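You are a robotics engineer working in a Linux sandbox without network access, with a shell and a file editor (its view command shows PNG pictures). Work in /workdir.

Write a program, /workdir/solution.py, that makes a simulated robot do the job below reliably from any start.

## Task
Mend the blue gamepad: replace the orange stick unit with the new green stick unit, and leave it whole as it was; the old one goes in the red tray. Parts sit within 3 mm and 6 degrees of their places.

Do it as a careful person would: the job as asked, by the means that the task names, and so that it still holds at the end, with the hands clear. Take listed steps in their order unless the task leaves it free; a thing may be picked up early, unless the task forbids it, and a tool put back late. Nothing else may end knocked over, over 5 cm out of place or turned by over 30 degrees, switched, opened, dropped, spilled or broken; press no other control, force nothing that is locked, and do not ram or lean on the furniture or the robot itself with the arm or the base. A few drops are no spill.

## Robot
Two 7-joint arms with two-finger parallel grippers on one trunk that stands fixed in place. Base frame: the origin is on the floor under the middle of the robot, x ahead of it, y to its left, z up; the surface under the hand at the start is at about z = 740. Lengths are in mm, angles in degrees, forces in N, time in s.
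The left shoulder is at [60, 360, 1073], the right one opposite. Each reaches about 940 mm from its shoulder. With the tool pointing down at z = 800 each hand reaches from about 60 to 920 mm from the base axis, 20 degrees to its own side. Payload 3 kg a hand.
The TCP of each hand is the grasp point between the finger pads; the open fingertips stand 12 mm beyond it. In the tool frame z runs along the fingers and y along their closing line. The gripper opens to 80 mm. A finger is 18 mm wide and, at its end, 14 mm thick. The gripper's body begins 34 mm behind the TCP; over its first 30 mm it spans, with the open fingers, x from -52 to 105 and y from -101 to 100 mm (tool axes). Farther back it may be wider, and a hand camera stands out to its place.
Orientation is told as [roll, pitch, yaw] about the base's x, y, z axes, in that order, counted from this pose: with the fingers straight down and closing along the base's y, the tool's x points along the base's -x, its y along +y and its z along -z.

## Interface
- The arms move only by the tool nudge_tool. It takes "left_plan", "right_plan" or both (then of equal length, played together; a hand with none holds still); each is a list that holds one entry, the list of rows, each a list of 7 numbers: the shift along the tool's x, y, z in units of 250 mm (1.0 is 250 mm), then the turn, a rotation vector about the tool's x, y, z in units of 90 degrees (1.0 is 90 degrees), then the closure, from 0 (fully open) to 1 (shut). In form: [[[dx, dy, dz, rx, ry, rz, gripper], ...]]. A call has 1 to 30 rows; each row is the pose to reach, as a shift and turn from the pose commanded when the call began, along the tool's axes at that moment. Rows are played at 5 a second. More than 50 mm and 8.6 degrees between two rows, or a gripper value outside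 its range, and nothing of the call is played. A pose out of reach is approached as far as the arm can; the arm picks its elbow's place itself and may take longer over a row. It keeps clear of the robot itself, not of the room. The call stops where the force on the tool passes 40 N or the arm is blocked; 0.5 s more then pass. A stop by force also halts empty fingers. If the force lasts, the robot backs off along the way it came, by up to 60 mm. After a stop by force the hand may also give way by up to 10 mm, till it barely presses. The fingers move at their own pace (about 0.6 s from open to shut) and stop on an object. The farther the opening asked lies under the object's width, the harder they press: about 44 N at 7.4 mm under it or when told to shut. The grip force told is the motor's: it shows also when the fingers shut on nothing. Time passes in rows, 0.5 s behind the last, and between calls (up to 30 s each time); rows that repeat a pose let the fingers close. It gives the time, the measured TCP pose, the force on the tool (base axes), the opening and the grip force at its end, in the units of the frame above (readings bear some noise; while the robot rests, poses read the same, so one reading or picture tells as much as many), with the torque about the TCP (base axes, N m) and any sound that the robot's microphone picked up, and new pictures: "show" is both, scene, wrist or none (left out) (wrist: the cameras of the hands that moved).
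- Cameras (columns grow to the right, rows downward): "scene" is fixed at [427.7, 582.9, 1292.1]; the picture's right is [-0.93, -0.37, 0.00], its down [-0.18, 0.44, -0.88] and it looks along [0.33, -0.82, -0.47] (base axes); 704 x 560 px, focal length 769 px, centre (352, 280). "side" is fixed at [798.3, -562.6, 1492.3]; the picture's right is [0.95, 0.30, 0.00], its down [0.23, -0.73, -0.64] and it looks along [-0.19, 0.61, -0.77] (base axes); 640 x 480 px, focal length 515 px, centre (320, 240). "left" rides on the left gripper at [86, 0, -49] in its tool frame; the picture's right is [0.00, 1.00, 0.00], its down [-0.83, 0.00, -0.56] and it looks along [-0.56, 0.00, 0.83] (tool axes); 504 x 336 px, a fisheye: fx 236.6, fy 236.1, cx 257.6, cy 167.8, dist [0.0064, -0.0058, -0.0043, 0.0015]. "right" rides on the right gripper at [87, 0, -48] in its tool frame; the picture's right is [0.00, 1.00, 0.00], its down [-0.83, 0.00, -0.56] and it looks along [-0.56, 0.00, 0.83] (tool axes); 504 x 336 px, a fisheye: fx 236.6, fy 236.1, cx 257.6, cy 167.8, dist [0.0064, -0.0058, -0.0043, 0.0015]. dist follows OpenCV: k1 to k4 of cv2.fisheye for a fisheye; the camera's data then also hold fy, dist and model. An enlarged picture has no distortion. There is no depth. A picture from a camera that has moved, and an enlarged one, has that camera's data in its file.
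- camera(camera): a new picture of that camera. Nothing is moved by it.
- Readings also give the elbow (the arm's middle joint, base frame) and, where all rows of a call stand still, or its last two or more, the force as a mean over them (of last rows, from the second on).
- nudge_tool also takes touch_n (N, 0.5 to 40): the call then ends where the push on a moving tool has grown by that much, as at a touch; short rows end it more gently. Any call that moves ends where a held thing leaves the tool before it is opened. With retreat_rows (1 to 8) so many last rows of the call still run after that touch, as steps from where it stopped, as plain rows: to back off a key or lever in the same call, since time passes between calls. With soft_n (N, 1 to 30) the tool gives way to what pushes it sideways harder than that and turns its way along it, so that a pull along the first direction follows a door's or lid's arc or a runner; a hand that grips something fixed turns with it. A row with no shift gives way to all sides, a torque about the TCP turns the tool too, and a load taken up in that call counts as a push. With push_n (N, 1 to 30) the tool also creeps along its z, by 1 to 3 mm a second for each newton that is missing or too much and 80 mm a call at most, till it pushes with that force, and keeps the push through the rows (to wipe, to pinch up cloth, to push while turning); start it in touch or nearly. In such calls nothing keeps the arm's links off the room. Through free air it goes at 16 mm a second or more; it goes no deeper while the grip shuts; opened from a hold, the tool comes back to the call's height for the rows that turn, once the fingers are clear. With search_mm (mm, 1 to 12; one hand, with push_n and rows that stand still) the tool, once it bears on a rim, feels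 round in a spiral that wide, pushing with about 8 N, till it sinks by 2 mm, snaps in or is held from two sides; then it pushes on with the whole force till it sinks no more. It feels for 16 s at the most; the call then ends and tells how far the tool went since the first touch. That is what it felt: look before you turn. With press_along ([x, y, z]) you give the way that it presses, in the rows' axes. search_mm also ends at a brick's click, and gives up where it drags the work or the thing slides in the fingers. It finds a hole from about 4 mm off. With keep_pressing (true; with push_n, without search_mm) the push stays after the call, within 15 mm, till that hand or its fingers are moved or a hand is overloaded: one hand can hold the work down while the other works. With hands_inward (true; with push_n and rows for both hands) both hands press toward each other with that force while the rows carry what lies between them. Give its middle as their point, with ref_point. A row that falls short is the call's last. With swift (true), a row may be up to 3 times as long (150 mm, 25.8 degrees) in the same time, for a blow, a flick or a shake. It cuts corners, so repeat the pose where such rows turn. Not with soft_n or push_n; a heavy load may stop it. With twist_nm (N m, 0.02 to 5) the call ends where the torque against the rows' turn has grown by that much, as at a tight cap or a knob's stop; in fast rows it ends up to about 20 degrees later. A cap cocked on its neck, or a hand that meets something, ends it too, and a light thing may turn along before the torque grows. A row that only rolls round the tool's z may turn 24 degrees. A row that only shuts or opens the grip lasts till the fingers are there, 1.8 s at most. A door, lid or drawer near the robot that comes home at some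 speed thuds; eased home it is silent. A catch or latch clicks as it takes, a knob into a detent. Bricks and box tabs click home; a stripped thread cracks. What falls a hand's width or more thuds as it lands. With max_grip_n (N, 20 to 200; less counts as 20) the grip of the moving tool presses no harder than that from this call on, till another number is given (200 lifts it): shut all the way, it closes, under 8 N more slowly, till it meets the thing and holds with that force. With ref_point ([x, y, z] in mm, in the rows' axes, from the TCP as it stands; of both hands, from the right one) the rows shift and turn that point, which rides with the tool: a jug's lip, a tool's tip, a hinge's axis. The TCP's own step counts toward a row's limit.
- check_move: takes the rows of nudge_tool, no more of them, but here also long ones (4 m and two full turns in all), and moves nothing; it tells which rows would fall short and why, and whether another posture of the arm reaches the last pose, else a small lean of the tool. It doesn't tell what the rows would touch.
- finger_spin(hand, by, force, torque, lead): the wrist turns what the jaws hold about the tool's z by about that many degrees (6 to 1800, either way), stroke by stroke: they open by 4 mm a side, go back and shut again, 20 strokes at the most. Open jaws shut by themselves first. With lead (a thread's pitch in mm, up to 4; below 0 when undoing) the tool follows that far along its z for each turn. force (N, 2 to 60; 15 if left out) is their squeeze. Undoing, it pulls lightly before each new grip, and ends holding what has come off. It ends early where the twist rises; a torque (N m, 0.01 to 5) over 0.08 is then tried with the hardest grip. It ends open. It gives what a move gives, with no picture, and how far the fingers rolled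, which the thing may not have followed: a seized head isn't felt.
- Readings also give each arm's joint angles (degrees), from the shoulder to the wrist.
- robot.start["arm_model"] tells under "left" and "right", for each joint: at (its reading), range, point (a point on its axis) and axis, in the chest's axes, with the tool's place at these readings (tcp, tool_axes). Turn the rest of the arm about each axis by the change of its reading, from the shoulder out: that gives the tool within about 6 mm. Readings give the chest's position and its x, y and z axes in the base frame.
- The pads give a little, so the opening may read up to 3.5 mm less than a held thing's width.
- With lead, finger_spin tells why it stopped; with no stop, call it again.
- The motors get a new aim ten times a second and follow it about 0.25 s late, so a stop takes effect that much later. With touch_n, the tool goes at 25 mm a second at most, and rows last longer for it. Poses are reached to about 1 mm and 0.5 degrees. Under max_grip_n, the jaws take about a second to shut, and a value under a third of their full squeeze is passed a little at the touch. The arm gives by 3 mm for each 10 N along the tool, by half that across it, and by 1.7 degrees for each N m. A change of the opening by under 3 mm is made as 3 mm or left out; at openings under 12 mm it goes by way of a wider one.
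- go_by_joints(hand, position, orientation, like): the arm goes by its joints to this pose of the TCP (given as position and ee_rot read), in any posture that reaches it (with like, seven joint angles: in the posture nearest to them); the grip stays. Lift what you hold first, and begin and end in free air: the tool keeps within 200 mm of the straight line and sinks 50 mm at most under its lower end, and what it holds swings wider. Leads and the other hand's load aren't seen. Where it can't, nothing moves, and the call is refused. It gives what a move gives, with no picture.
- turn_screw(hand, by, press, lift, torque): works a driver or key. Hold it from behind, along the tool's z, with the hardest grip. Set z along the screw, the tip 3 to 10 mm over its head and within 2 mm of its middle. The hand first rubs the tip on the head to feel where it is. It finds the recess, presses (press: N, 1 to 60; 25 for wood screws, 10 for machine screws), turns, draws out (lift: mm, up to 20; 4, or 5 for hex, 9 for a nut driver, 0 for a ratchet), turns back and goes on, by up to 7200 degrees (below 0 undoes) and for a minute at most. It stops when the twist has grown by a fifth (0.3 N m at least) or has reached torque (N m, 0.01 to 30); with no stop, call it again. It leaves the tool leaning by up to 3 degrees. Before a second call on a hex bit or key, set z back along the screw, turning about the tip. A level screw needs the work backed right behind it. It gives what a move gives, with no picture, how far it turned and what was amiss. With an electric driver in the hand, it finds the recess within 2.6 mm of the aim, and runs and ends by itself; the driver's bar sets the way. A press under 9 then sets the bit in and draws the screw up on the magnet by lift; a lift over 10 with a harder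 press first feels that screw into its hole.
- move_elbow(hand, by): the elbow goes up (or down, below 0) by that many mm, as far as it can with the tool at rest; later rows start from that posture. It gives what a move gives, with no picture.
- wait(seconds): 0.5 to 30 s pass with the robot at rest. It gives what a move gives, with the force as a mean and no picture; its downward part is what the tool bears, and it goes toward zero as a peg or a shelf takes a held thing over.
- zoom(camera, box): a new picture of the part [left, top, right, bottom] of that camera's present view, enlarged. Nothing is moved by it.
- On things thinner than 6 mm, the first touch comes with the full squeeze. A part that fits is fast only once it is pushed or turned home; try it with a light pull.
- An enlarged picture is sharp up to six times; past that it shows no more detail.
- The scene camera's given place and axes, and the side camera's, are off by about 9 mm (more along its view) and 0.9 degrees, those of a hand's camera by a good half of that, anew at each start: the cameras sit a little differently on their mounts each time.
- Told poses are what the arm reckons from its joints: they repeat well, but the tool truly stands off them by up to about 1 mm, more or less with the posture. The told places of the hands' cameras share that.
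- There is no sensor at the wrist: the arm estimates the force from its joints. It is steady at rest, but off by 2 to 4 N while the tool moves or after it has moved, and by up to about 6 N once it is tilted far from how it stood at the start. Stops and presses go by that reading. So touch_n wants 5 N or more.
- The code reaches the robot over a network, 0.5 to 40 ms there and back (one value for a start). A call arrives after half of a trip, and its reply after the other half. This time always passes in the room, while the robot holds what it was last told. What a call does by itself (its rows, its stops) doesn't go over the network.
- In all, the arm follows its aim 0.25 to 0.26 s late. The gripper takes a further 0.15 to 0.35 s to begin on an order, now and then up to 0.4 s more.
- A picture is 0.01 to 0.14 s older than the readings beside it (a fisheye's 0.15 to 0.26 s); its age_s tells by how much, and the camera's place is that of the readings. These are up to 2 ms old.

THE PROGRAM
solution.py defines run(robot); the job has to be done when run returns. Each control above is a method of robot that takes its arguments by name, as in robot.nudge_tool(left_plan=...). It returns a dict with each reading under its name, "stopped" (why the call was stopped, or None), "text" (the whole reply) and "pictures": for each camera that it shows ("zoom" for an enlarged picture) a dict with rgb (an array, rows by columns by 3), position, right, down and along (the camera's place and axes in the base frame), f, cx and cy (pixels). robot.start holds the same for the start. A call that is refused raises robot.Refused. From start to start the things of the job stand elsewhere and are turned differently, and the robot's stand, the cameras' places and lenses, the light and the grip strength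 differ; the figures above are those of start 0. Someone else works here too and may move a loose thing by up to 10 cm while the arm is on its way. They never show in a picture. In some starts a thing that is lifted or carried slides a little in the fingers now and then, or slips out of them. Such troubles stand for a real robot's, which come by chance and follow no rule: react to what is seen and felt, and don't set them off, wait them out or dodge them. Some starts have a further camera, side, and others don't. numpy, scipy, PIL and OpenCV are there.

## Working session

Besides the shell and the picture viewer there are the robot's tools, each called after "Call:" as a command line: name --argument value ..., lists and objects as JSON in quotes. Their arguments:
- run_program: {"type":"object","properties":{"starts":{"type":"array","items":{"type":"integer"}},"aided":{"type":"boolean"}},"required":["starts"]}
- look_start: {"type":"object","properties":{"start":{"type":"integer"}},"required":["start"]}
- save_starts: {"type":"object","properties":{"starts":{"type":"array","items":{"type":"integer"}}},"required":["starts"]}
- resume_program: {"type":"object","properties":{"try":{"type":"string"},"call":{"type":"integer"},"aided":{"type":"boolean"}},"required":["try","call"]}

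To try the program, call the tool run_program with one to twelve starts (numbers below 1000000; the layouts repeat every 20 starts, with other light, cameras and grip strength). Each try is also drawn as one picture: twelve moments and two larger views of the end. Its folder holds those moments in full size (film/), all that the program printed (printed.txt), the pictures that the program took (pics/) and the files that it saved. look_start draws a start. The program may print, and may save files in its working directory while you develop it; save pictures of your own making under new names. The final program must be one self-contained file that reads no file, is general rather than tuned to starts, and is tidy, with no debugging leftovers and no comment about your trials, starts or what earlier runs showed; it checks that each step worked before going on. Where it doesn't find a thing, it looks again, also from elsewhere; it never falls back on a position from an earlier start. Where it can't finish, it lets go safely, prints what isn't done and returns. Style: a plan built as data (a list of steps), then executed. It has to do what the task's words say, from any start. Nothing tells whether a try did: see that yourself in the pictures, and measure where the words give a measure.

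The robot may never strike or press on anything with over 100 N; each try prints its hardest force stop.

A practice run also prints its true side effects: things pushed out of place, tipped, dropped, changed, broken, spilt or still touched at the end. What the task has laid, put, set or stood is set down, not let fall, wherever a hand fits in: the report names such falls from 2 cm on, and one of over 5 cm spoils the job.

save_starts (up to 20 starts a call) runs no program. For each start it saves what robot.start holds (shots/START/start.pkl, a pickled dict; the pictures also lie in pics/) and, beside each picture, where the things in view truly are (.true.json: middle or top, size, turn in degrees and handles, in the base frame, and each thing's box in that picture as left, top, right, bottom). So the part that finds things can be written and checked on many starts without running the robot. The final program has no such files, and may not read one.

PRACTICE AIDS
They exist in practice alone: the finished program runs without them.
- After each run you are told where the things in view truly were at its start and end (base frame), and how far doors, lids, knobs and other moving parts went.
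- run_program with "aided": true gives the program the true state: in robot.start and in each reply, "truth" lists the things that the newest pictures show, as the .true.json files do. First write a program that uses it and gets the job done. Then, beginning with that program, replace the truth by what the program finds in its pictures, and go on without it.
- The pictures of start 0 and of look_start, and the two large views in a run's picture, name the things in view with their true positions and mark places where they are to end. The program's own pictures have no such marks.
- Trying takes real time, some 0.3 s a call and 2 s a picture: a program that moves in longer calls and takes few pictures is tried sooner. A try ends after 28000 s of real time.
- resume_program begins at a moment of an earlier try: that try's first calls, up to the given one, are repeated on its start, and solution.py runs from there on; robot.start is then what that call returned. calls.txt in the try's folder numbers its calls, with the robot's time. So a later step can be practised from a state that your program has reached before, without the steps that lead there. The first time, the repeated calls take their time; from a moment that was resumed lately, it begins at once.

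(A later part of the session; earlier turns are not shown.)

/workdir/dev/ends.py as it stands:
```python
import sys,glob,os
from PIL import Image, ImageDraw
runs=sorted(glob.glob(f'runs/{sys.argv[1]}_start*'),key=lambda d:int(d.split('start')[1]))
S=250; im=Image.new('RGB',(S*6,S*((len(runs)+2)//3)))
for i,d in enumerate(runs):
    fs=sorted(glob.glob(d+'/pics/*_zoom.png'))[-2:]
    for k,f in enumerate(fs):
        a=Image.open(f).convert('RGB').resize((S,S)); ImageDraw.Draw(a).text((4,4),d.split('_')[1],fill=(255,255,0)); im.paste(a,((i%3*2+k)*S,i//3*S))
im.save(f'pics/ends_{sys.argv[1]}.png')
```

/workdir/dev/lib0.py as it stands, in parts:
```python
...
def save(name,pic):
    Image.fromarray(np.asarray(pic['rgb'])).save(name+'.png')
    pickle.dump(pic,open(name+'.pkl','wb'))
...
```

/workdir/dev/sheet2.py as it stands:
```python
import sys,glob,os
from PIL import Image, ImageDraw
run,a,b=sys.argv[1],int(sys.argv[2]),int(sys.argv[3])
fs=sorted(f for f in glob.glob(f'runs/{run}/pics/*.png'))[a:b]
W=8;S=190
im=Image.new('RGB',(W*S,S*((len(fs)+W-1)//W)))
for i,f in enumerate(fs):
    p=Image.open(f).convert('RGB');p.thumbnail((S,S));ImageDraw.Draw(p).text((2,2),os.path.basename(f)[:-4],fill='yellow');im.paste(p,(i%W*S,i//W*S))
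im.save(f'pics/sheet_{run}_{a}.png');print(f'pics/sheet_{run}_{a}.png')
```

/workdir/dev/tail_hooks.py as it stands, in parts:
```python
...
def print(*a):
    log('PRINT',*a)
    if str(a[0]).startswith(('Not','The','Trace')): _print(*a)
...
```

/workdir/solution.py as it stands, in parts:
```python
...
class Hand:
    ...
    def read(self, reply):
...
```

Call:
run_program --starts '[164,165,166,167,168,169,170,171,172,173,174,175]'

```text
start 164: the program ran to its end; ended at 402 s after 398 calls; force stops 0; side effects: none; picture: runs/063_start164/film.png
truly, at the start (base frame, mm): green stick unit middle [817.0, 111.0, 761.0], turned 168.0 degrees; black thumb grip middle [676.0, -82.0, 787.0], turned -90.0 degrees; black thumb grip middle [676.0, -117.0, 787.0], turned -90.0 degrees; stick cover middle [679.0, -100.0, 771.0], turned -90.0 degrees; mend tray top [760.0, -295.0, 750.0], turned -90.0 degrees; yellow cloth middle [649.0, 452.0, 763.0], its own corners [[647.0, 458.0, 741.0], [619.0, 357.0, 741.0], [632.0, 427.0, 800.0], [670.0, 570.0, 741.0]], 22% lying open; blue gamepad middle [672.0, -100.0, 760.0], turned -90.0 degrees; brown work board middle [700.0, -100.0, 762.0], turned -90.0 degrees; blue gamepad leaflet middle [960.0, -66.0, 873.0], turned -86.0 degrees
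truly, at the end (base frame, mm): green stick unit middle [676.0, -82.0, 772.0], turned 90.0 degrees; black thumb grip middle [676.0, -83.0, 787.0], turned -91.0 degrees; black thumb grip middle [676.0, -118.0, 787.0], turned -90.0 degrees; stick cover middle [679.0, -100.0, 771.0], turned -90.0 degrees; orange stick unit middle [757.0, -293.0, 765.0], turned -90.0 degrees; mend tray top [760.0, -295.0, 750.0], turned -90.0 degrees; yellow cloth middle [649.0, 452.0, 763.0], its own corners [[647.0, 458.0, 741.0], [619.0, 357.0, 741.0], [632.0, 427.0, 800.0], [670.0, 570.0, 741.0]], 22% lying open; blue patch lead middle [654.0, -628.0, 742.0]; yellow patch lead middle [679.0, -628.0, 742.0]; white patch lead middle [704.0, -628.0, 742.0]; red tray middle [760.0, -295.0, 757.0], turned -90.0 degrees; red patch lead middle [731.0, -628.0, 742.0]; blue jack plug middle [788.0, -526.0, 746.0], turned -90.0 degrees; green patch lead middle [758.0, -628.0, 742.0]; yellow jack plug middle [816.0, -544.0, 746.0], turned -90.0 degrees
The gamepad is mended.

start 165: the program ran to its end; ended at 418 s after 359 calls; force stops 0; side effects: none; picture: runs/063_start165/film.png
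truly, at the start (base frame, mm): green stick unit middle [660.0, 113.0, 761.0], turned -145.0 degrees; black thumb grip middle [626.0, 18.0, 787.0], turned -90.0 degrees; black thumb grip middle [626.0, -17.0, 787.0], turned -90.0 degrees; stick cover middle [629.0, 0.0, 771.0], turned -90.0 degrees; mend tray top [710.0, -195.0, 750.0], turned -90.0 degrees; red tray middle [710.0, -195.0, 757.0], turned -90.0 degrees; blue jack plug middle [738.0, -426.0, 746.0], turned -90.0 degrees; yellow jack plug middle [766.0, -444.0, 746.0], turned -90.0 degrees; blue patch lead middle [604.0, -528.0, 742.0]; yellow patch lead middle [629.0, -528.0, 742.0]; white patch lead middle [654.0, -528.0, 742.0]; red patch lead middle [681.0, -528.0, 742.0]; green patch lead middle [708.0, -528.0, 742.0]; white jack plug middle [794.0, -462.0, 746.0], turned -90.0 degrees; red jack plug middle [823.0, -480.0, 746.0], turned -90.0 degrees; green jack plug middle [851.0, -498.0, 746.0], turned -90.0 degrees
truly, at the end (base frame, mm): green stick unit middle [625.0, 17.0, 772.0], turned -90.0 degrees; black thumb grip middle [625.0, 17.0, 787.0], turned -45.0 degrees; black thumb grip middle [625.0, -18.0, 787.0], turned -91.0 degrees; stick cover middle [629.0, 0.0, 771.0], turned -90.0 degrees; orange stick unit middle [707.0, -193.0, 765.0], turned -90.0 degrees; mend tray top [710.0, -195.0, 750.0], turned -90.0 degrees; yellow cloth middle [599.0, 552.0, 763.0], its own corners [[597.0, 558.0, 741.0], [569.0, 457.0, 741.0], [581.0, 527.0, 800.0], [620.0, 670.0, 741.0]], 22% lying open; blue patch lead middle [604.0, -528.0, 742.0]; yellow patch lead middle [629.0, -528.0, 742.0]; white patch lead middle [654.0, -528.0, 742.0]; red patch lead middle [681.0, -528.0, 742.0];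 green patch lead middle [708.0, -528.0, 742.0]; blue jack plug middle [738.0, -426.0, 746.0], turned -90.0 degrees; yellow jack plug middle [766.0, -444.0, 746.0], turned -90.0 degrees; white jack plug middle [794.0, -462.0, 746.0], turned -90.0 degrees; red tray middle [710.0, -195.0, 757.0], turned -90.0 degrees
Hitch: the left thumb grip is no longer where it was
The gamepad is mended.

start 166: the program ran to its end; ended at 400 s after 365 calls; force stops 0; side effects: none; picture: runs/063_start166/film.png
truly, at the start (base frame, mm): green stick unit middle [777.0, 193.0, 761.0], turned 45.0 degrees; black thumb grip middle [626.0, 68.0, 787.0], turned -90.0 degrees; black thumb grip middle [626.0, 33.0, 787.0], turned -90.0 degrees; stick cover middle [629.0, 50.0, 771.0], turned -90.0 degrees; mend tray top [710.0, -145.0, 750.0], turned -90.0 degrees; blue gamepad middle [622.0, 50.0, 760.0], turned -90.0 degrees; red tray middle [710.0, -145.0, 757.0], turned -90.0 degrees; brown work board middle [650.0, 50.0, 762.0], turned -90.0 degrees; yellow cloth middle [599.0, 602.0, 763.0], its own corners [[597.0, 608.0, 741.0], [569.0, 507.0, 741.0], [581.0, 577.0, 800.0], [620.0, 720.0, 741.0]], 22% lying open; blue jack plug middle [738.0, -376.0, 746.0], turned -90.0 degrees
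truly, at the end (base frame, mm): green stick unit middle [626.0, 67.0, 772.0], turned 90.0 degrees; black thumb grip middle [626.0, 67.0, 787.0], turned -90.0 degrees; black thumb grip middle [626.0, 32.0, 787.0], turned -90.0 degrees; stick cover middle [629.0, 50.0, 771.0], turned -90.0 degrees; orange stick unit middle [707.0, -144.0, 765.0], turned -90.0 degrees; mend tray top [710.0, -145.0, 750.0], turned -90.0 degrees; blue patch lead middle [604.0, -478.0, 742.0]; yellow patch lead middle [629.0, -478.0, 742.0]; white patch lead middle [654.0, -478.0, 742.0]; yellow cloth middle [599.0, 602.0, 763.0], its own corners [[597.0, 608.0, 741.0], [569.0, 507.0, 741.0], [581.0, 577.0, 800.0], [620.0, 720.0, 741.0]], 22% lying open; red patch lead middle [681.0, -478.0, 742.0]; green patch lead middle [708.0, -478.0, 742.0]; blue jack plug middle [738.0, -376.0, 746.0], turned -90.0 degrees; yellow jack plug middle [766.0, -394.0, 746.0], turned -90.0 degrees; blue jack plug middle [738.0, -580.0, 746.0], turned -90.0 degrees; white jack plug middle [794.0, -412.0, 746.0], turned -90.0 degrees
The gamepad is mended.

start 167: the program ran to its end; ended at 405 s after 387 calls; force stops 0; side effects: none; picture: runs/063_start167/film.png
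truly, at the start (base frame, mm): green stick unit middle [755.0, 105.0, 763.0], turned 45.0 degrees; black thumb grip middle [626.0, -82.0, 787.0], turned -90.0 degrees; black thumb grip middle [626.0, -117.0, 787.0], turned -90.0 degrees; stick cover middle [629.0, -100.0, 771.0], turned -90.0 degrees; mend tray top [710.0, -295.0, 750.0], turned -90.0 degrees; red tray middle [710.0, -295.0, 757.0], turned -90.0 degrees; blue gamepad middle [622.0, -100.0, 760.0], turned -90.0 degrees; brown work board middle [650.0, -100.0, 762.0], turned -90.0 degrees; blue jack plug middle [738.0, -526.0, 746.0], turned -90.0 degrees; yellow jack plug middle [766.0, -544.0, 746.0], turned -90.0 degrees; blue patch lead middle [604.0, -628.0, 742.0]; yellow patch lead middle [629.0, -628.0, 742.0]; white patch lead middle [654.0, -628.0, 742.0]; red patch lead middle [681.0, -628.0, 742.0]; white jack plug middle [795.0, -562.0, 746.0], turned -90.0 degrees; blue gamepad leaflet middle [913.0, -172.0, 873.0], turned -87.0 degrees
truly, at the end (base frame, mm): green stick unit middle [625.0, -83.0, 772.0], turned 90.0 degrees; black thumb grip middle [625.0, -83.0, 787.0], turned -85.0 degrees; black thumb grip middle [625.0, -118.0, 787.0], turned -91.0 degrees; stick cover middle [628.0, -100.0, 771.0], turned -90.0 degrees; orange stick unit middle [707.0, -291.0, 765.0], turned -90.0 degrees; mend tray top [710.0, -295.0, 750.0], turned -90.0 degrees; yellow cloth middle [599.0, 452.0, 763.0], its own corners [[597.0, 458.0, 741.0], [569.0, 357.0, 741.0], [582.0, 427.0, 800.0], [620.0, 570.0, 741.0]], 22% lying open; blue patch lead middle [604.0, -628.0, 742.0]; yellow patch lead middle [629.0, -628.0, 742.0]; red tray middle [710.0, -295.0, 757.0], turned -90.0 degrees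; white patch lead middle [654.0, -628.0, 742.0]; blue jack plug middle [738.0, -526.0, 746.0], turned -90.0 degrees; red patch lead middle [681.0, -628.0, 742.0]; green patch lead middle [708.0, -628.0, 742.0]; yellow jack plug middle [766.0, -544.0, 746.0], turned -90.0 degrees; white jack plug middle [795.0, -562.0, 746.0], turned -90.0 degrees
The gamepad is mended.

start 168: the program ran to its end; ended at 382 s after 332 calls; force stops 0; side effects: none; picture: runs/063_start168/film.png
truly, at the start (base frame, mm): green stick unit middle [698.0, 62.0, 761.0], turned 86.0 degrees; black thumb grip middle [626.0, 68.0, 787.0], turned -90.0 degrees; black thumb grip middle [626.0, 33.0, 787.0], turned -90.0 degrees; stick cover middle [629.0, 50.0, 771.0], turned -90.0 degrees; mend tray top [710.0, -145.0, 750.0], turned -90.0 degrees; blue gamepad middle [622.0, 50.0, 760.0], turned -90.0 degrees; brown work board middle [650.0, 50.0, 762.0], turned -90.0 degrees; red tray middle [710.0, -145.0, 757.0], turned -90.0 degrees; blue gamepad leaflet middle [907.0, 26.0, 873.0], turned -89.0 degrees
truly, at the end (base frame, mm): green stick unit middle [626.0, 67.0, 772.0], turned 90.0 degrees; black thumb grip middle [626.0, 67.0, 787.0], turned -92.0 degrees; black thumb grip middle [627.0, 32.0, 787.0], turned -83.0 degrees; stick cover middle [629.0, 50.0, 771.0], turned -90.0 degrees; orange stick unit middle [707.0, -144.0, 765.0], turned -90.0 degrees; mend tray top [710.0, -145.0, 750.0], turned -90.0 degrees; blue patch lead middle [604.0, -478.0, 742.0]; yellow patch lead middle [629.0, -478.0, 742.0]; white patch lead middle [654.0, -478.0, 742.0]; yellow cloth middle [599.0, 602.0, 763.0], its own corners [[597.0, 608.0, 741.0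], [569.0, 507.0, 741.0], [581.0, 577.0, 800.0], [620.0, 720.0, 741.0]], 22% lying open; red patch lead middle [681.0, -478.0, 742.0]; green patch lead middle [708.0, -478.0, 742.0]; blue jack plug middle [738.0, -376.0, 746.0], turned -90.0 degrees; yellow jack plug middle [766.0, -394.0, 746.0], turned -90.0 degrees; blue jack plug middle [738.0, -580.0, 746.0], turned -90.0 degrees; yellow jack plug middle [766.0, -562.0, 746.0], turned -90.0 degrees
The gamepad is mended.

start 169: the program ran to its end; ended at 456 s after 424 calls; force stops 0; side effects: none; picture: runs/063_start169/film.png
truly, at the start (base frame, mm): green stick unit middle [739.0, 257.0, 761.0], turned -125.0 degrees; black thumb grip middle [726.0, 68.0, 787.0], turned -90.0 degrees; black thumb grip middle [726.0, 33.0, 787.0], turned -90.0 degrees; stick cover middle [729.0, 50.0, 771.0], turned -90.0 degrees; mend tray top [810.0, -145.0, 750.0], turned -90.0 degrees; red tray middle [810.0, -145.0, 757.0], turned -90.0 degrees; blue patch lead middle [703.0, -478.0, 742.0]; blue jack plug middle [838.0, -376.0, 746.0], turned -90.0 degrees; yellow patch lead middle [728.0, -478.0, 742.0]; white patch lead middle [754.0, -478.0, 742.0]; blue gamepad middle [722.0, 50.0, 760.0], turned -90.0 degrees; red patch lead middle [781.0, -478.0, 742.0]; yellow jack plug middle [866.0, -394.0, 746.0], turned -90.0 degrees; green patch lead middle [808.0, -478.0, 742.0]; brown work board middle [750.0, 50.0, 762.0], turned -90.0 degrees; yellow cloth middle [699.0, 601.0, 763.0], its own corners [[698.0, 608.0, 741.0], [669.0, 507.0, 741.0], [682.0, 577.0, 800.0], [720.0, 719.0, 741.0]], 22% lying open
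truly, at the end (base frame, mm): green stick unit middle [726.0, 65.0, 772.0], turned -91.0 degrees; black thumb grip middle [726.0, 65.0, 787.0], turned -85.0 degrees; black thumb grip middle [726.0, 30.0, 787.0], turned -92.0 degrees; stick cover middle [728.0, 47.0, 771.0], turned -91.0 degrees; orange stick unit middle [807.0, -144.0, 765.0], turned -90.0 degrees; mend tray top [810.0, -145.0, 750.0], turned -90.0 degrees; blue patch lead middle [703.0, -478.0, 742.0]; yellow patch lead middle [728.0, -478.0, 742.0]; yellow cloth middle [699.0, 601.0, 763.0], its own corners [[698.0, 608.0, 741.0], [669.0, 507.0, 741.0], [682.0, 577.0, 800.0], [720.0, 719.0, 741.0]], 22% lying open; white patch lead middle [754.0, -478.0, 742.0]; red patch lead middle [781.0, -478.0, 742.0]; green patch lead middle [808.0, -478.0, 742.0]; blue jack plug middle [838.0, -376.0, 746.0], turned -90.0 degrees
The gamepad is mended.

start 170: the program ran to its end; ended at 401 s after 349 calls; force stops 0; side effects: none; picture: runs/063_start170/film.png
truly, at the start (base frame, mm): green stick unit middle [839.0, 188.0, 759.0], turned -17.0 degrees; black thumb grip middle [676.0, 18.0, 787.0], turned -90.0 degrees; black thumb grip middle [676.0, -17.0, 787.0], turned -90.0 degrees; stick cover middle [679.0, 0.0, 771.0], turned -90.0 degrees; mend tray top [760.0, -195.0, 750.0], turned -90.0 degrees; red tray middle [760.0, -195.0, 757.0], turned -90.0 degrees; blue patch lead middle [654.0, -528.0, 742.0]; blue jack plug middle [788.0, -426.0, 746.0], turned -90.0 degrees; yellow patch lead middle [679.0, -528.0, 742.0]; blue gamepad middle [672.0, 0.0, 760.0], turned -90.0 degrees; white patch lead middle [704.0, -528.0, 742.0]; red patch lead middle [731.0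, -528.0, 742.0]; yellow jack plug middle [816.0, -444.0, 746.0], turned -90.0 degrees; brown work board middle [700.0, 0.0, 762.0], turned -90.0 degrees; green patch lead middle [758.0, -528.0, 742.0]; yellow cloth middle [649.0, 552.0, 763.0], its own corners [[647.0, 558.0, 741.0], [619.0, 457.0, 741.0], [631.0, 527.0, 800.0], [670.0, 670.0, 741.0]], 22% lying open
truly, at the end (base frame, mm): green stick unit middle [676.0, 17.0, 772.0], turned -90.0 degrees; black thumb grip middle [676.0, 17.0, 787.0], turned -93.0 degrees; black thumb grip middle [675.0, -18.0, 787.0], turned -91.0 degrees; stick cover middle [679.0, 0.0, 771.0], turned -90.0 degrees; orange stick unit middle [759.0, -193.0, 765.0], turned -90.0 degrees; mend tray top [760.0, -195.0, 750.0], turned -90.0 degrees; yellow cloth middle [649.0, 552.0, 763.0], its own corners [[647.0, 558.0, 741.0], [619.0, 457.0, 741.0], [631.0, 527.0, 800.0], [670.0, 670.0, 741.0]], 22% lying open; blue patch lead middle [654.0, -528.0, 742.0]; yellow patch lead middle [679.0, -528.0, 742.0]; white patch lead middle [704.0, -528.0, 742.0]; red patch lead middle [731.0, -528.0, 742.0]; green patch lead middle [758.0, -528.0, 742.0]; blue jack plug middle [788.0, -426.0, 746.0], turned -90.0 degrees; yellow jack plug middle [816.0, -444.0, 746.0], turned -90.0 degrees; red tray middle [760.0, -195.0, 757.0], turned -90.0 degrees; white jack plug middle [844.0, -462.0, 746.0], turned -90.0 degrees
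The gamepad is mended.

start 171: the program ran to its end; ended at 408 s after 389 calls; force stops 0; side effects: none; picture: runs/063_start171/film.png
truly, at the start (base frame, mm): green stick unit middle [727.0, 182.0, 761.0], turned -130.0 degrees; black thumb grip middle [676.0, 68.0, 787.0], turned -90.0 degrees; black thumb grip middle [676.0, 33.0, 787.0], turned -90.0 degrees; stick cover middle [679.0, 50.0, 771.0], turned -90.0 degrees; mend tray top [760.0, -145.0, 750.0], turned -90.0 degrees; red tray middle [760.0, -145.0, 757.0], turned -90.0 degrees; blue gamepad middle [672.0, 50.0, 760.0], turned -90.0 degrees; brown work board middle [700.0, 50.0, 762.0], turned -90.0 degrees; blue jack plug middle [788.0, -376.0, 746.0], turned -90.0 degrees; blue patch lead middle [654.0, -478.0, 742.0]; yellow patch lead middle [679.0, -478.0, 742.0]
truly, at the end (base frame, mm): green stick unit middle [675.0, 67.0, 772.0], turned -90.0 degrees; black thumb grip middle [675.0, 67.0, 787.0], turned -91.0 degrees; black thumb grip middle [676.0, 31.0, 787.0], turned -91.0 degrees; stick cover middle [679.0, 50.0, 771.0], turned -90.0 degrees; orange stick unit middle [757.0, -145.0, 765.0], turned -90.0 degrees; mend tray top [760.0, -145.0, 750.0], turned -90.0 degrees; blue patch lead middle [654.0, -478.0, 742.0]; yellow patch lead middle [679.0, -478.0, 742.0]; yellow cloth middle [649.0, 602.0, 763.0], its own corners [[647.0, 608.0, 741.0], [619.0, 507.0, 741.0], [631.0, 577.0, 800.0], [670.0, 720.0, 741.0]], 22% lying open; white patch lead middle [704.0, -478.0, 742.0]; red patch lead middle [731.0, -478.0, 742.0]; green patch lead middle [758.0, -478.0, 742.0]; blue jack plug middle [788.0, -376.0, 746.0], turned -90.0 degrees; yellow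 jack plug middle [816.0, -394.0, 746.0], turned -90.0 degrees; blue jack plug middle [788.0, -580.0, 746.0], turned -90.0 degrees; yellow jack plug middle [816.0, -562.0, 746.0], turned -90.0 degrees
The gamepad is mended.

start 172: the program ran to its end; ended at 380 s after 335 calls; force stops 0; side effects: none; picture: runs/063_start172/film.png
truly, at the start (base frame, mm): green stick unit middle [722.0, -137.0, 761.0], turned -173.0 degrees; black thumb grip middle [626.0, -82.0, 787.0], turned -90.0 degrees; black thumb grip middle [626.0, -117.0, 787.0], turned -90.0 degrees; stick cover middle [629.0, -100.0, 771.0], turned -90.0 degrees; mend tray top [710.0, -295.0, 750.0], turned -90.0 degrees; blue gamepad middle [622.0, -100.0, 760.0], turned -90.0 degrees; brown work board middle [650.0, -100.0, 762.0], turned -90.0 degrees; red tray middle [710.0, -295.0, 757.0], turned -90.0 degrees
truly, at the end (base frame, mm): green stick unit middle [625.0, -83.0, 772.0], turned -90.0 degrees; black thumb grip middle [625.0, -83.0, 787.0], turned -90.0 degrees; black thumb grip middle [625.0, -118.0, 787.0], turned -91.0 degrees; stick cover middle [628.0, -100.0, 771.0], turned -90.0 degrees; orange stick unit middle [708.0, -291.0, 765.0], turned -90.0 degrees; mend tray top [710.0, -295.0, 750.0], turned -90.0 degrees; yellow cloth middle [599.0, 452.0, 763.0], its own corners [[597.0, 458.0, 741.0], [569.0, 357.0, 741.0], [582.0, 427.0, 800.0], [620.0, 570.0, 741.0]], 22% lying open; blue patch lead middle [604.0, -628.0, 742.0]; yellow patch lead middle [629.0, -628.0, 742.0]; red tray middle [710.0, -295.0, 757.0], turned -90.0 degrees; white patch lead middle [654.0, -628.0, 742.0]; blue jack plug middle [738.0, -526.0, 746.0], turned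 -90.0 degrees; red patch lead middle [681.0, -628.0, 742.0]; green patch lead middle [708.0, -628.0, 742.0]; yellow jack plug middle [766.0, -544.0, 746.0], turned -90.0 degrees; white jack plug middle [795.0, -562.0, 746.0], turned -90.0 degrees
The gamepad is mended.

start 173: the program ran to its end; ended at 375 s after 332 calls; force stops 0; side effects: none; picture: runs/063_start173/film.png
truly, at the start (base frame, mm): green stick unit middle [706.0, 32.0, 761.0], turned 75.0 degrees; black thumb grip middle [626.0, -32.0, 787.0], turned -90.0 degrees; black thumb grip middle [626.0, -67.0, 787.0], turned -90.0 degrees; stick cover middle [629.0, -50.0, 771.0], turned -90.0 degrees; mend tray top [710.0, -245.0, 750.0], turned -90.0 degrees; blue gamepad middle [622.0, -50.0, 760.0], turned -90.0 degrees; red tray middle [710.0, -245.0, 757.0], turned -90.0 degrees; brown work board middle [650.0, -50.0, 762.0], turned -90.0 degrees; blue jack plug middle [738.0, -476.0, 746.0], turned -90.0 degrees; blue patch lead middle [604.0, -578.0, 742.0]; yellow patch lead middle [629.0, -578.0, 742.0]; white patch lead middle [654.0, -578.0, 742.0]; yellow cloth middle [599.0, 502.0, 763.0], its own corners [[597.0, 508.0, 741.0], [569.0, 407.0, 741.0], [582.0, 477.0, 800.0], [620.0, 620.0, 741.0]], 22% lying open; yellow jack plug middle [766.0, -494.0, 746.0], turned -90.0 degrees; red patch lead middle [681.0, -578.0, 742.0]; green patch lead middle [708.0, -578.0, 742.0]
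truly, at the end (base frame, mm): green stick unit middle [625.0, -33.0, 772.0], turned 90.0 degrees; black thumb grip middle [625.0, -34.0, 787.0], turned -91.0 degrees; black thumb grip middle [625.0, -68.0, 787.0], turned -91.0 degrees; stick cover middle [628.0, -51.0, 771.0], turned -90.0 degrees; orange stick unit middle [707.0, -242.0, 765.0], turned -90.0 degrees; mend tray top [710.0, -245.0, 750.0], turned -90.0 degrees; yellow cloth middle [599.0, 502.0, 763.0], its own corners [[597.0, 508.0, 741.0], [569.0, 407.0, 741.0], [582.0, 477.0, 800.0], [620.0, 620.0, 741.0]], 22% lying open; blue patch lead middle [604.0, -578.0, 742.0]; yellow patch lead middle [629.0, -578.0, 742.0]; white patch lead middle [654.0, -578.0, 742.0]; red patch lead middle [681.0, -578.0, 742.0]; blue jack plug middle [738.0, -476.0, 746.0], turned -90.0 degrees; green patch lead middle [708.0, -578.0, 742.0]; red tray middle [710.0, -245.0, 757.0], turned -90.0 degrees; yellow jack plug middle [766.0, -494.0, 746.0], turned -90.0 degrees; white jack plug middle [795.0, -512.0, 746.0], turned -90.0 degrees
The gamepad is mended.

start 174: the program ran to its end; ended at 409 s after 351 calls; force stops 0; side effects: none; picture: runs/063_start174/film.png
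truly, at the start (base frame, mm): green stick unit middle [738.0, 61.0, 761.0], turned 27.0 degrees; black thumb grip middle [626.0, 68.0, 787.0], turned -90.0 degrees; black thumb grip middle [626.0, 33.0, 787.0], turned -90.0 degrees; stick cover middle [629.0, 50.0, 771.0], turned -90.0 degrees; mend tray top [710.0, -145.0, 750.0], turned -90.0 degrees; red tray middle [710.0, -145.0, 757.0], turned -90.0 degrees; blue gamepad middle [622.0, 50.0, 760.0], turned -90.0 degrees; blue jack plug middle [738.0, -376.0, 746.0], turned -90.0 degrees; brown work board middle [650.0, 50.0, 762.0], turned -90.0 degrees; yellow jack plug middle [766.0, -394.0, 746.0], turned -90.0 degrees; yellow cloth middle [599.0, 602.0, 763.0], its own corners [[597.0, 608.0, 741.0], [569.0, 507.0, 741.0], [581.0, 577.0, 800.0], [620.0, 720.0, 741.0]], 22% lying open; blue patch lead middle [604.0, -478.0, 742.0]; yellow patch lead middle [629.0, -478.0, 742.0]; white patch lead middle [654.0, -478.0, 742.0]; red patch lead middle [681.0, -478.0, 742.0]; green patch lead middle [708.0, -478.0, 742.0]
truly, at the end (base frame, mm): green stick unit middle [625.0, 67.0, 772.0], turned 90.0 degrees; black thumb grip middle [625.0, 68.0, 787.0], turned -91.0 degrees; black thumb grip middle [625.0, 32.0, 787.0], turned -91.0 degrees; stick cover middle [628.0, 50.0, 771.0], turned -90.0 degrees; orange stick unit middle [693.0, -170.0, 765.0], turned -89.0 degrees; mend tray top [710.0, -145.0, 750.0], turned -90.0 degrees; blue patch lead middle [604.0, -478.0, 742.0]; yellow patch lead middle [629.0, -478.0, 742.0]; white patch lead middle [654.0, -478.0, 742.0]; yellow cloth middle [599.0, 602.0, 763.0], its own corners [[597.0, 608.0, 741.0], [569.0, 507.0, 741.0], [581.0, 577.0, 800.0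], [620.0, 720.0, 741.0]], 22% lying open; red patch lead middle [681.0, -478.0, 742.0]; green patch lead middle [708.0, -478.0, 742.0]; blue jack plug middle [738.0, -376.0, 746.0], turned -90.0 degrees; yellow jack plug middle [766.0, -394.0, 746.0], turned -90.0 degrees; blue jack plug middle [738.0, -580.0, 746.0], turned -90.0 degrees; white jack plug middle [794.0, -412.0, 746.0], turned -90.0 degrees
The gamepad is mended.

start 175: the program ran to its end; ended at 401 s after 347 calls; force stops 0; side effects: none; picture: runs/063_start175/film.png
truly, at the start (base frame, mm): green stick unit middle [793.0, 98.0, 758.0], turned -50.0 degrees; black thumb grip middle [626.0, 18.0, 787.0], turned -90.0 degrees; black thumb grip middle [626.0, -17.0, 787.0], turned -90.0 degrees; stick cover middle [629.0, 0.0, 771.0], turned -90.0 degrees; mend tray top [710.0, -195.0, 750.0], turned -90.0 degrees; blue gamepad middle [622.0, 0.0, 760.0], turned -90.0 degrees; brown work board middle [650.0, 0.0, 762.0], turned -90.0 degrees; blue gamepad leaflet middle [920.0, 63.0, 873.0], turned -89.0 degrees; red tray middle [710.0, -195.0, 757.0], turned -90.0 degrees; blue patch lead middle [603.0, -528.0, 742.0]; yellow patch lead middle [628.0, -528.0, 742.0]; blue jack plug middle [738.0, -426.0, 746.0], turned -90.0 degrees; yellow cloth middle [599.0, 551.0, 763.0], its own corners [[598.0, 558.0, 741.0], [569.0, 457.0, 741.0], [582.0, 527.0, 800.0], [620.0, 669.0, 741.0]], 22% lying open; white patch lead middle [654.0, -528.0, 742.0]; red patch lead middle [681.0, -528.0, 742.0]
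truly, at the end (base frame, mm): green stick unit middle [625.0, 17.0, 772.0], turned -90.0 degrees; black thumb grip middle [625.0, 17.0, 787.0], turned -90.0 degrees; black thumb grip middle [625.0, -18.0, 787.0], turned -87.0 degrees; stick cover middle [628.0, -1.0, 771.0], turned -90.0 degrees; orange stick unit middle [706.0, -193.0, 765.0], turned -90.0 degrees; mend tray top [710.0, -195.0, 750.0], turned -90.0 degrees; yellow cloth middle [599.0, 551.0, 763.0], its own corners [[598.0, 558.0, 741.0], [569.0, 457.0, 741.0], [582.0, 527.0, 800.0], [620.0, 669.0, 741.0]], 22% lying open; blue patch lead middle [603.0, -528.0, 742.0]; yellow patch lead middle [628.0, -528.0, 742.0]; white patch lead middle [654.0, -528.0, 742.0]; red patch lead middle [681.0, -528.0, 742.0]; green patch lead middle [708.0, -528.0, 742.0]; blue jack plug middle [738.0, -426.0, 746.0], turned -90.0 degrees; yellow jack plug middle [766.0, -444.0, 746.0], turned -90.0 degrees; white jack plug middle [794.0, -462.0, 746.0], turned -90.0 degrees; red tray middle [710.0, -195.0, 757.0], turned -90.0 degrees
The gamepad is mended.
```

```bash
cd /workdir; python3 dev/ends.py 063 | tail -1; python3 dev/sheet2.py 063_start169 16 88; python3 - <<'E'
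import glob,os
from PIL import Image, ImageDraw
fs=sorted(glob.glob('runs/063_start165/pics/*.png'))[-24:-8]+[f for f in sorted(glob.glob('runs/063_start174/pics/*.png'))][-32:-24]+sorted(glob.glob('runs/063_start174/pics/*.png'))[-8:]
W=8;S=190
im=Image.new('RGB',(W*S,S*4))
for i,f in enumerate(fs):
    p=Image.open(f).convert('RGB');p.thumbnail((S,S));ImageDraw.Draw(p).text((2,2),f[14:17]+' '+os.path.basename(f)[:-4],fill='yellow');im.paste(p,(i%W*S,i//W*S))
im.save('pics/s165_174.png')
E
cmp solution.py runs/063_start175/solution.py && echo identical; awk 'length>120' solution.py; grep -n -i "open(\|pickle\|truth\|start [0-9]\|trial\|debug" solution.py; head -3 solution.py; python3 -m pyflakes solution.py 2>&1 | head
```

```text
pics/sheet_063_start169_16.png
identical
"""Mends the gamepad: thumb grips and cover off, orange stick unit into the tray, green one in,
cover and thumb grips back on. Things are found by fitting their outlines to the hands' pictures."""
from collections import namedtuple
python3.13: No module named pyflakes
```

View /workdir/pics/ends_063.png

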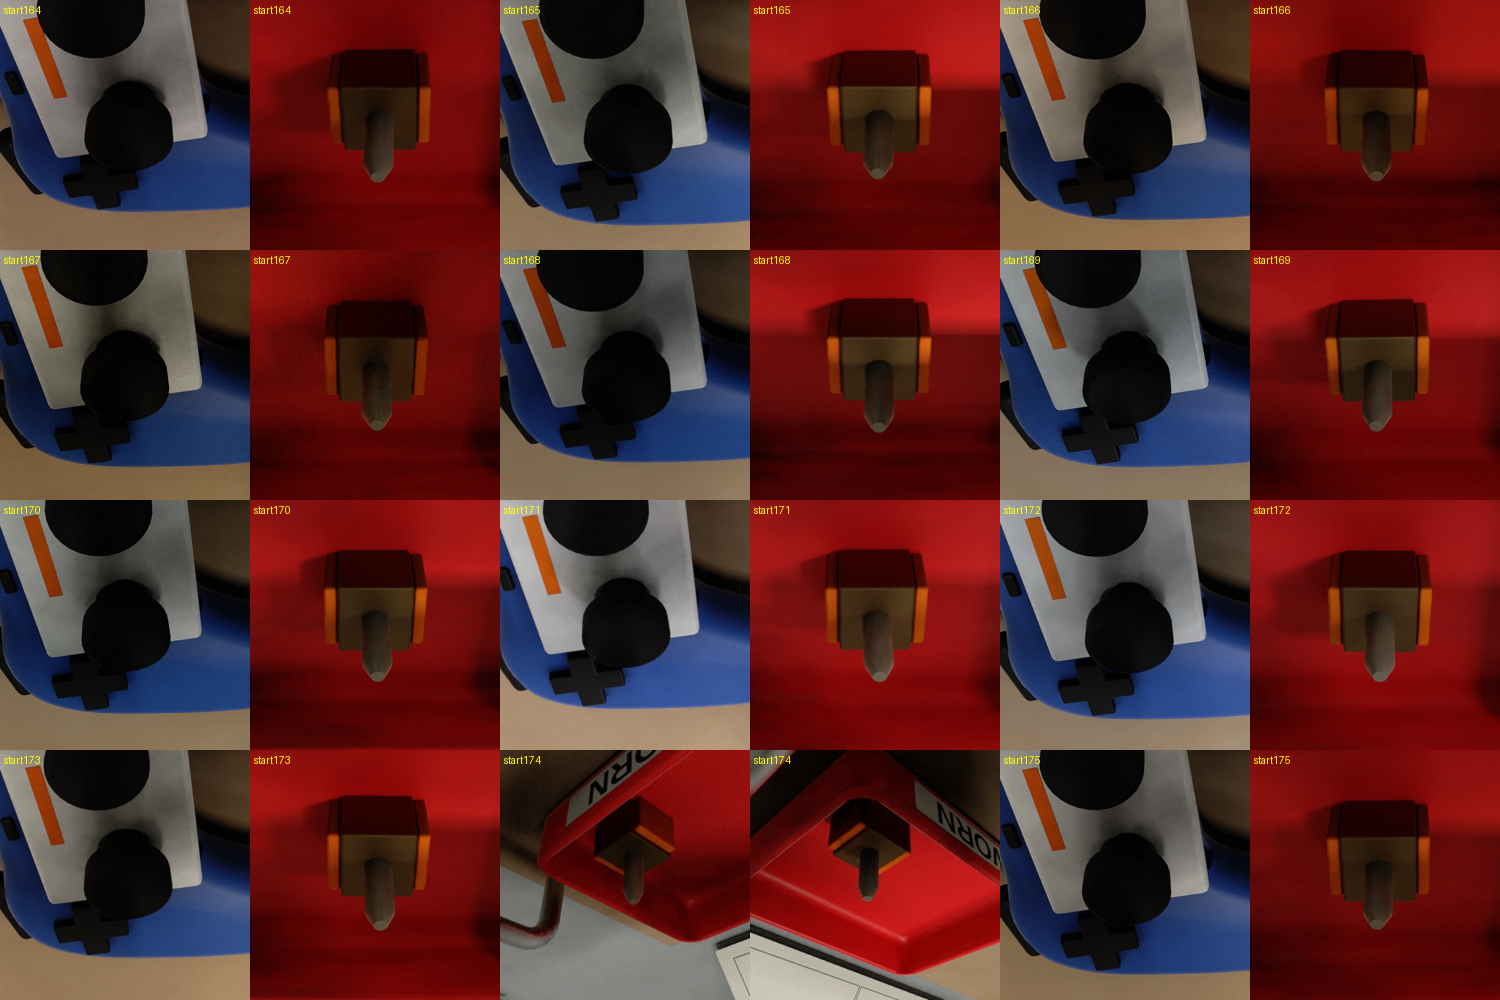

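View /workdir/pics/sheet_063_start169_16.png

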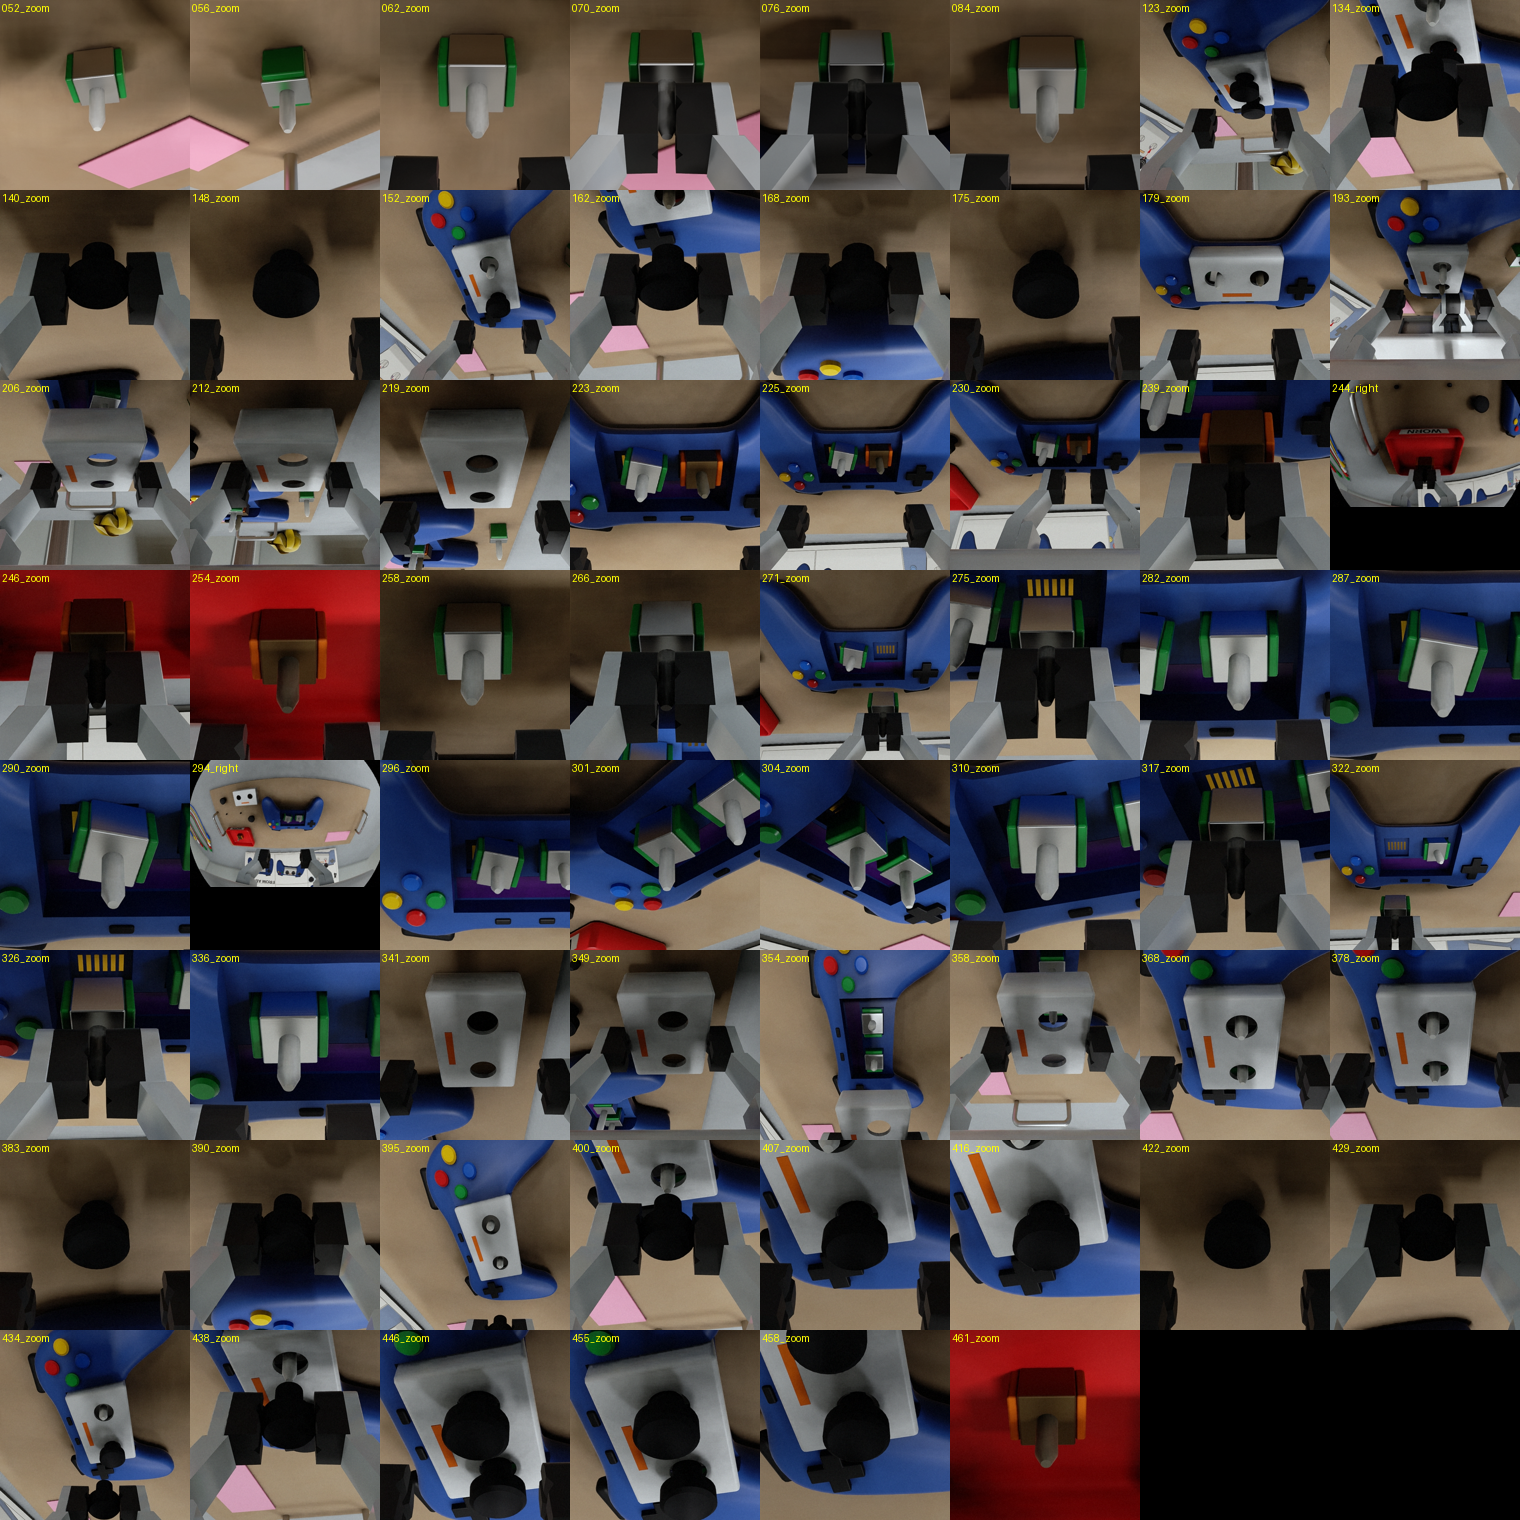

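View /workdir/pics/s165_174.png

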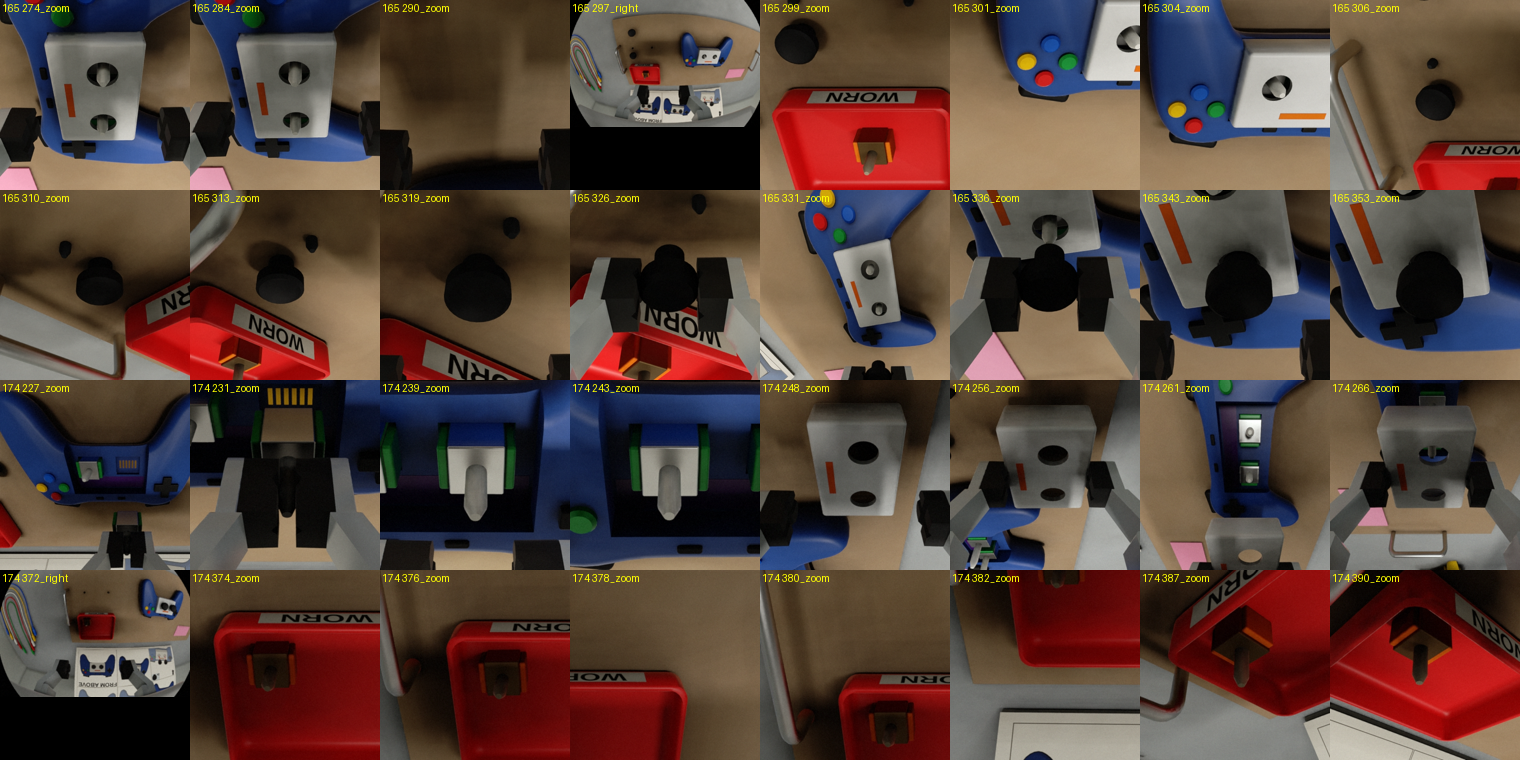

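```bash
cd /workdir && cmp solution.py old/solution_final_v11.py && echo identical && python3 -c "import ast;ast.parse(open('solution.py').read());print('parses')" && wc -l solution.py
```

```text
identical
parses
1520 solution.py
```

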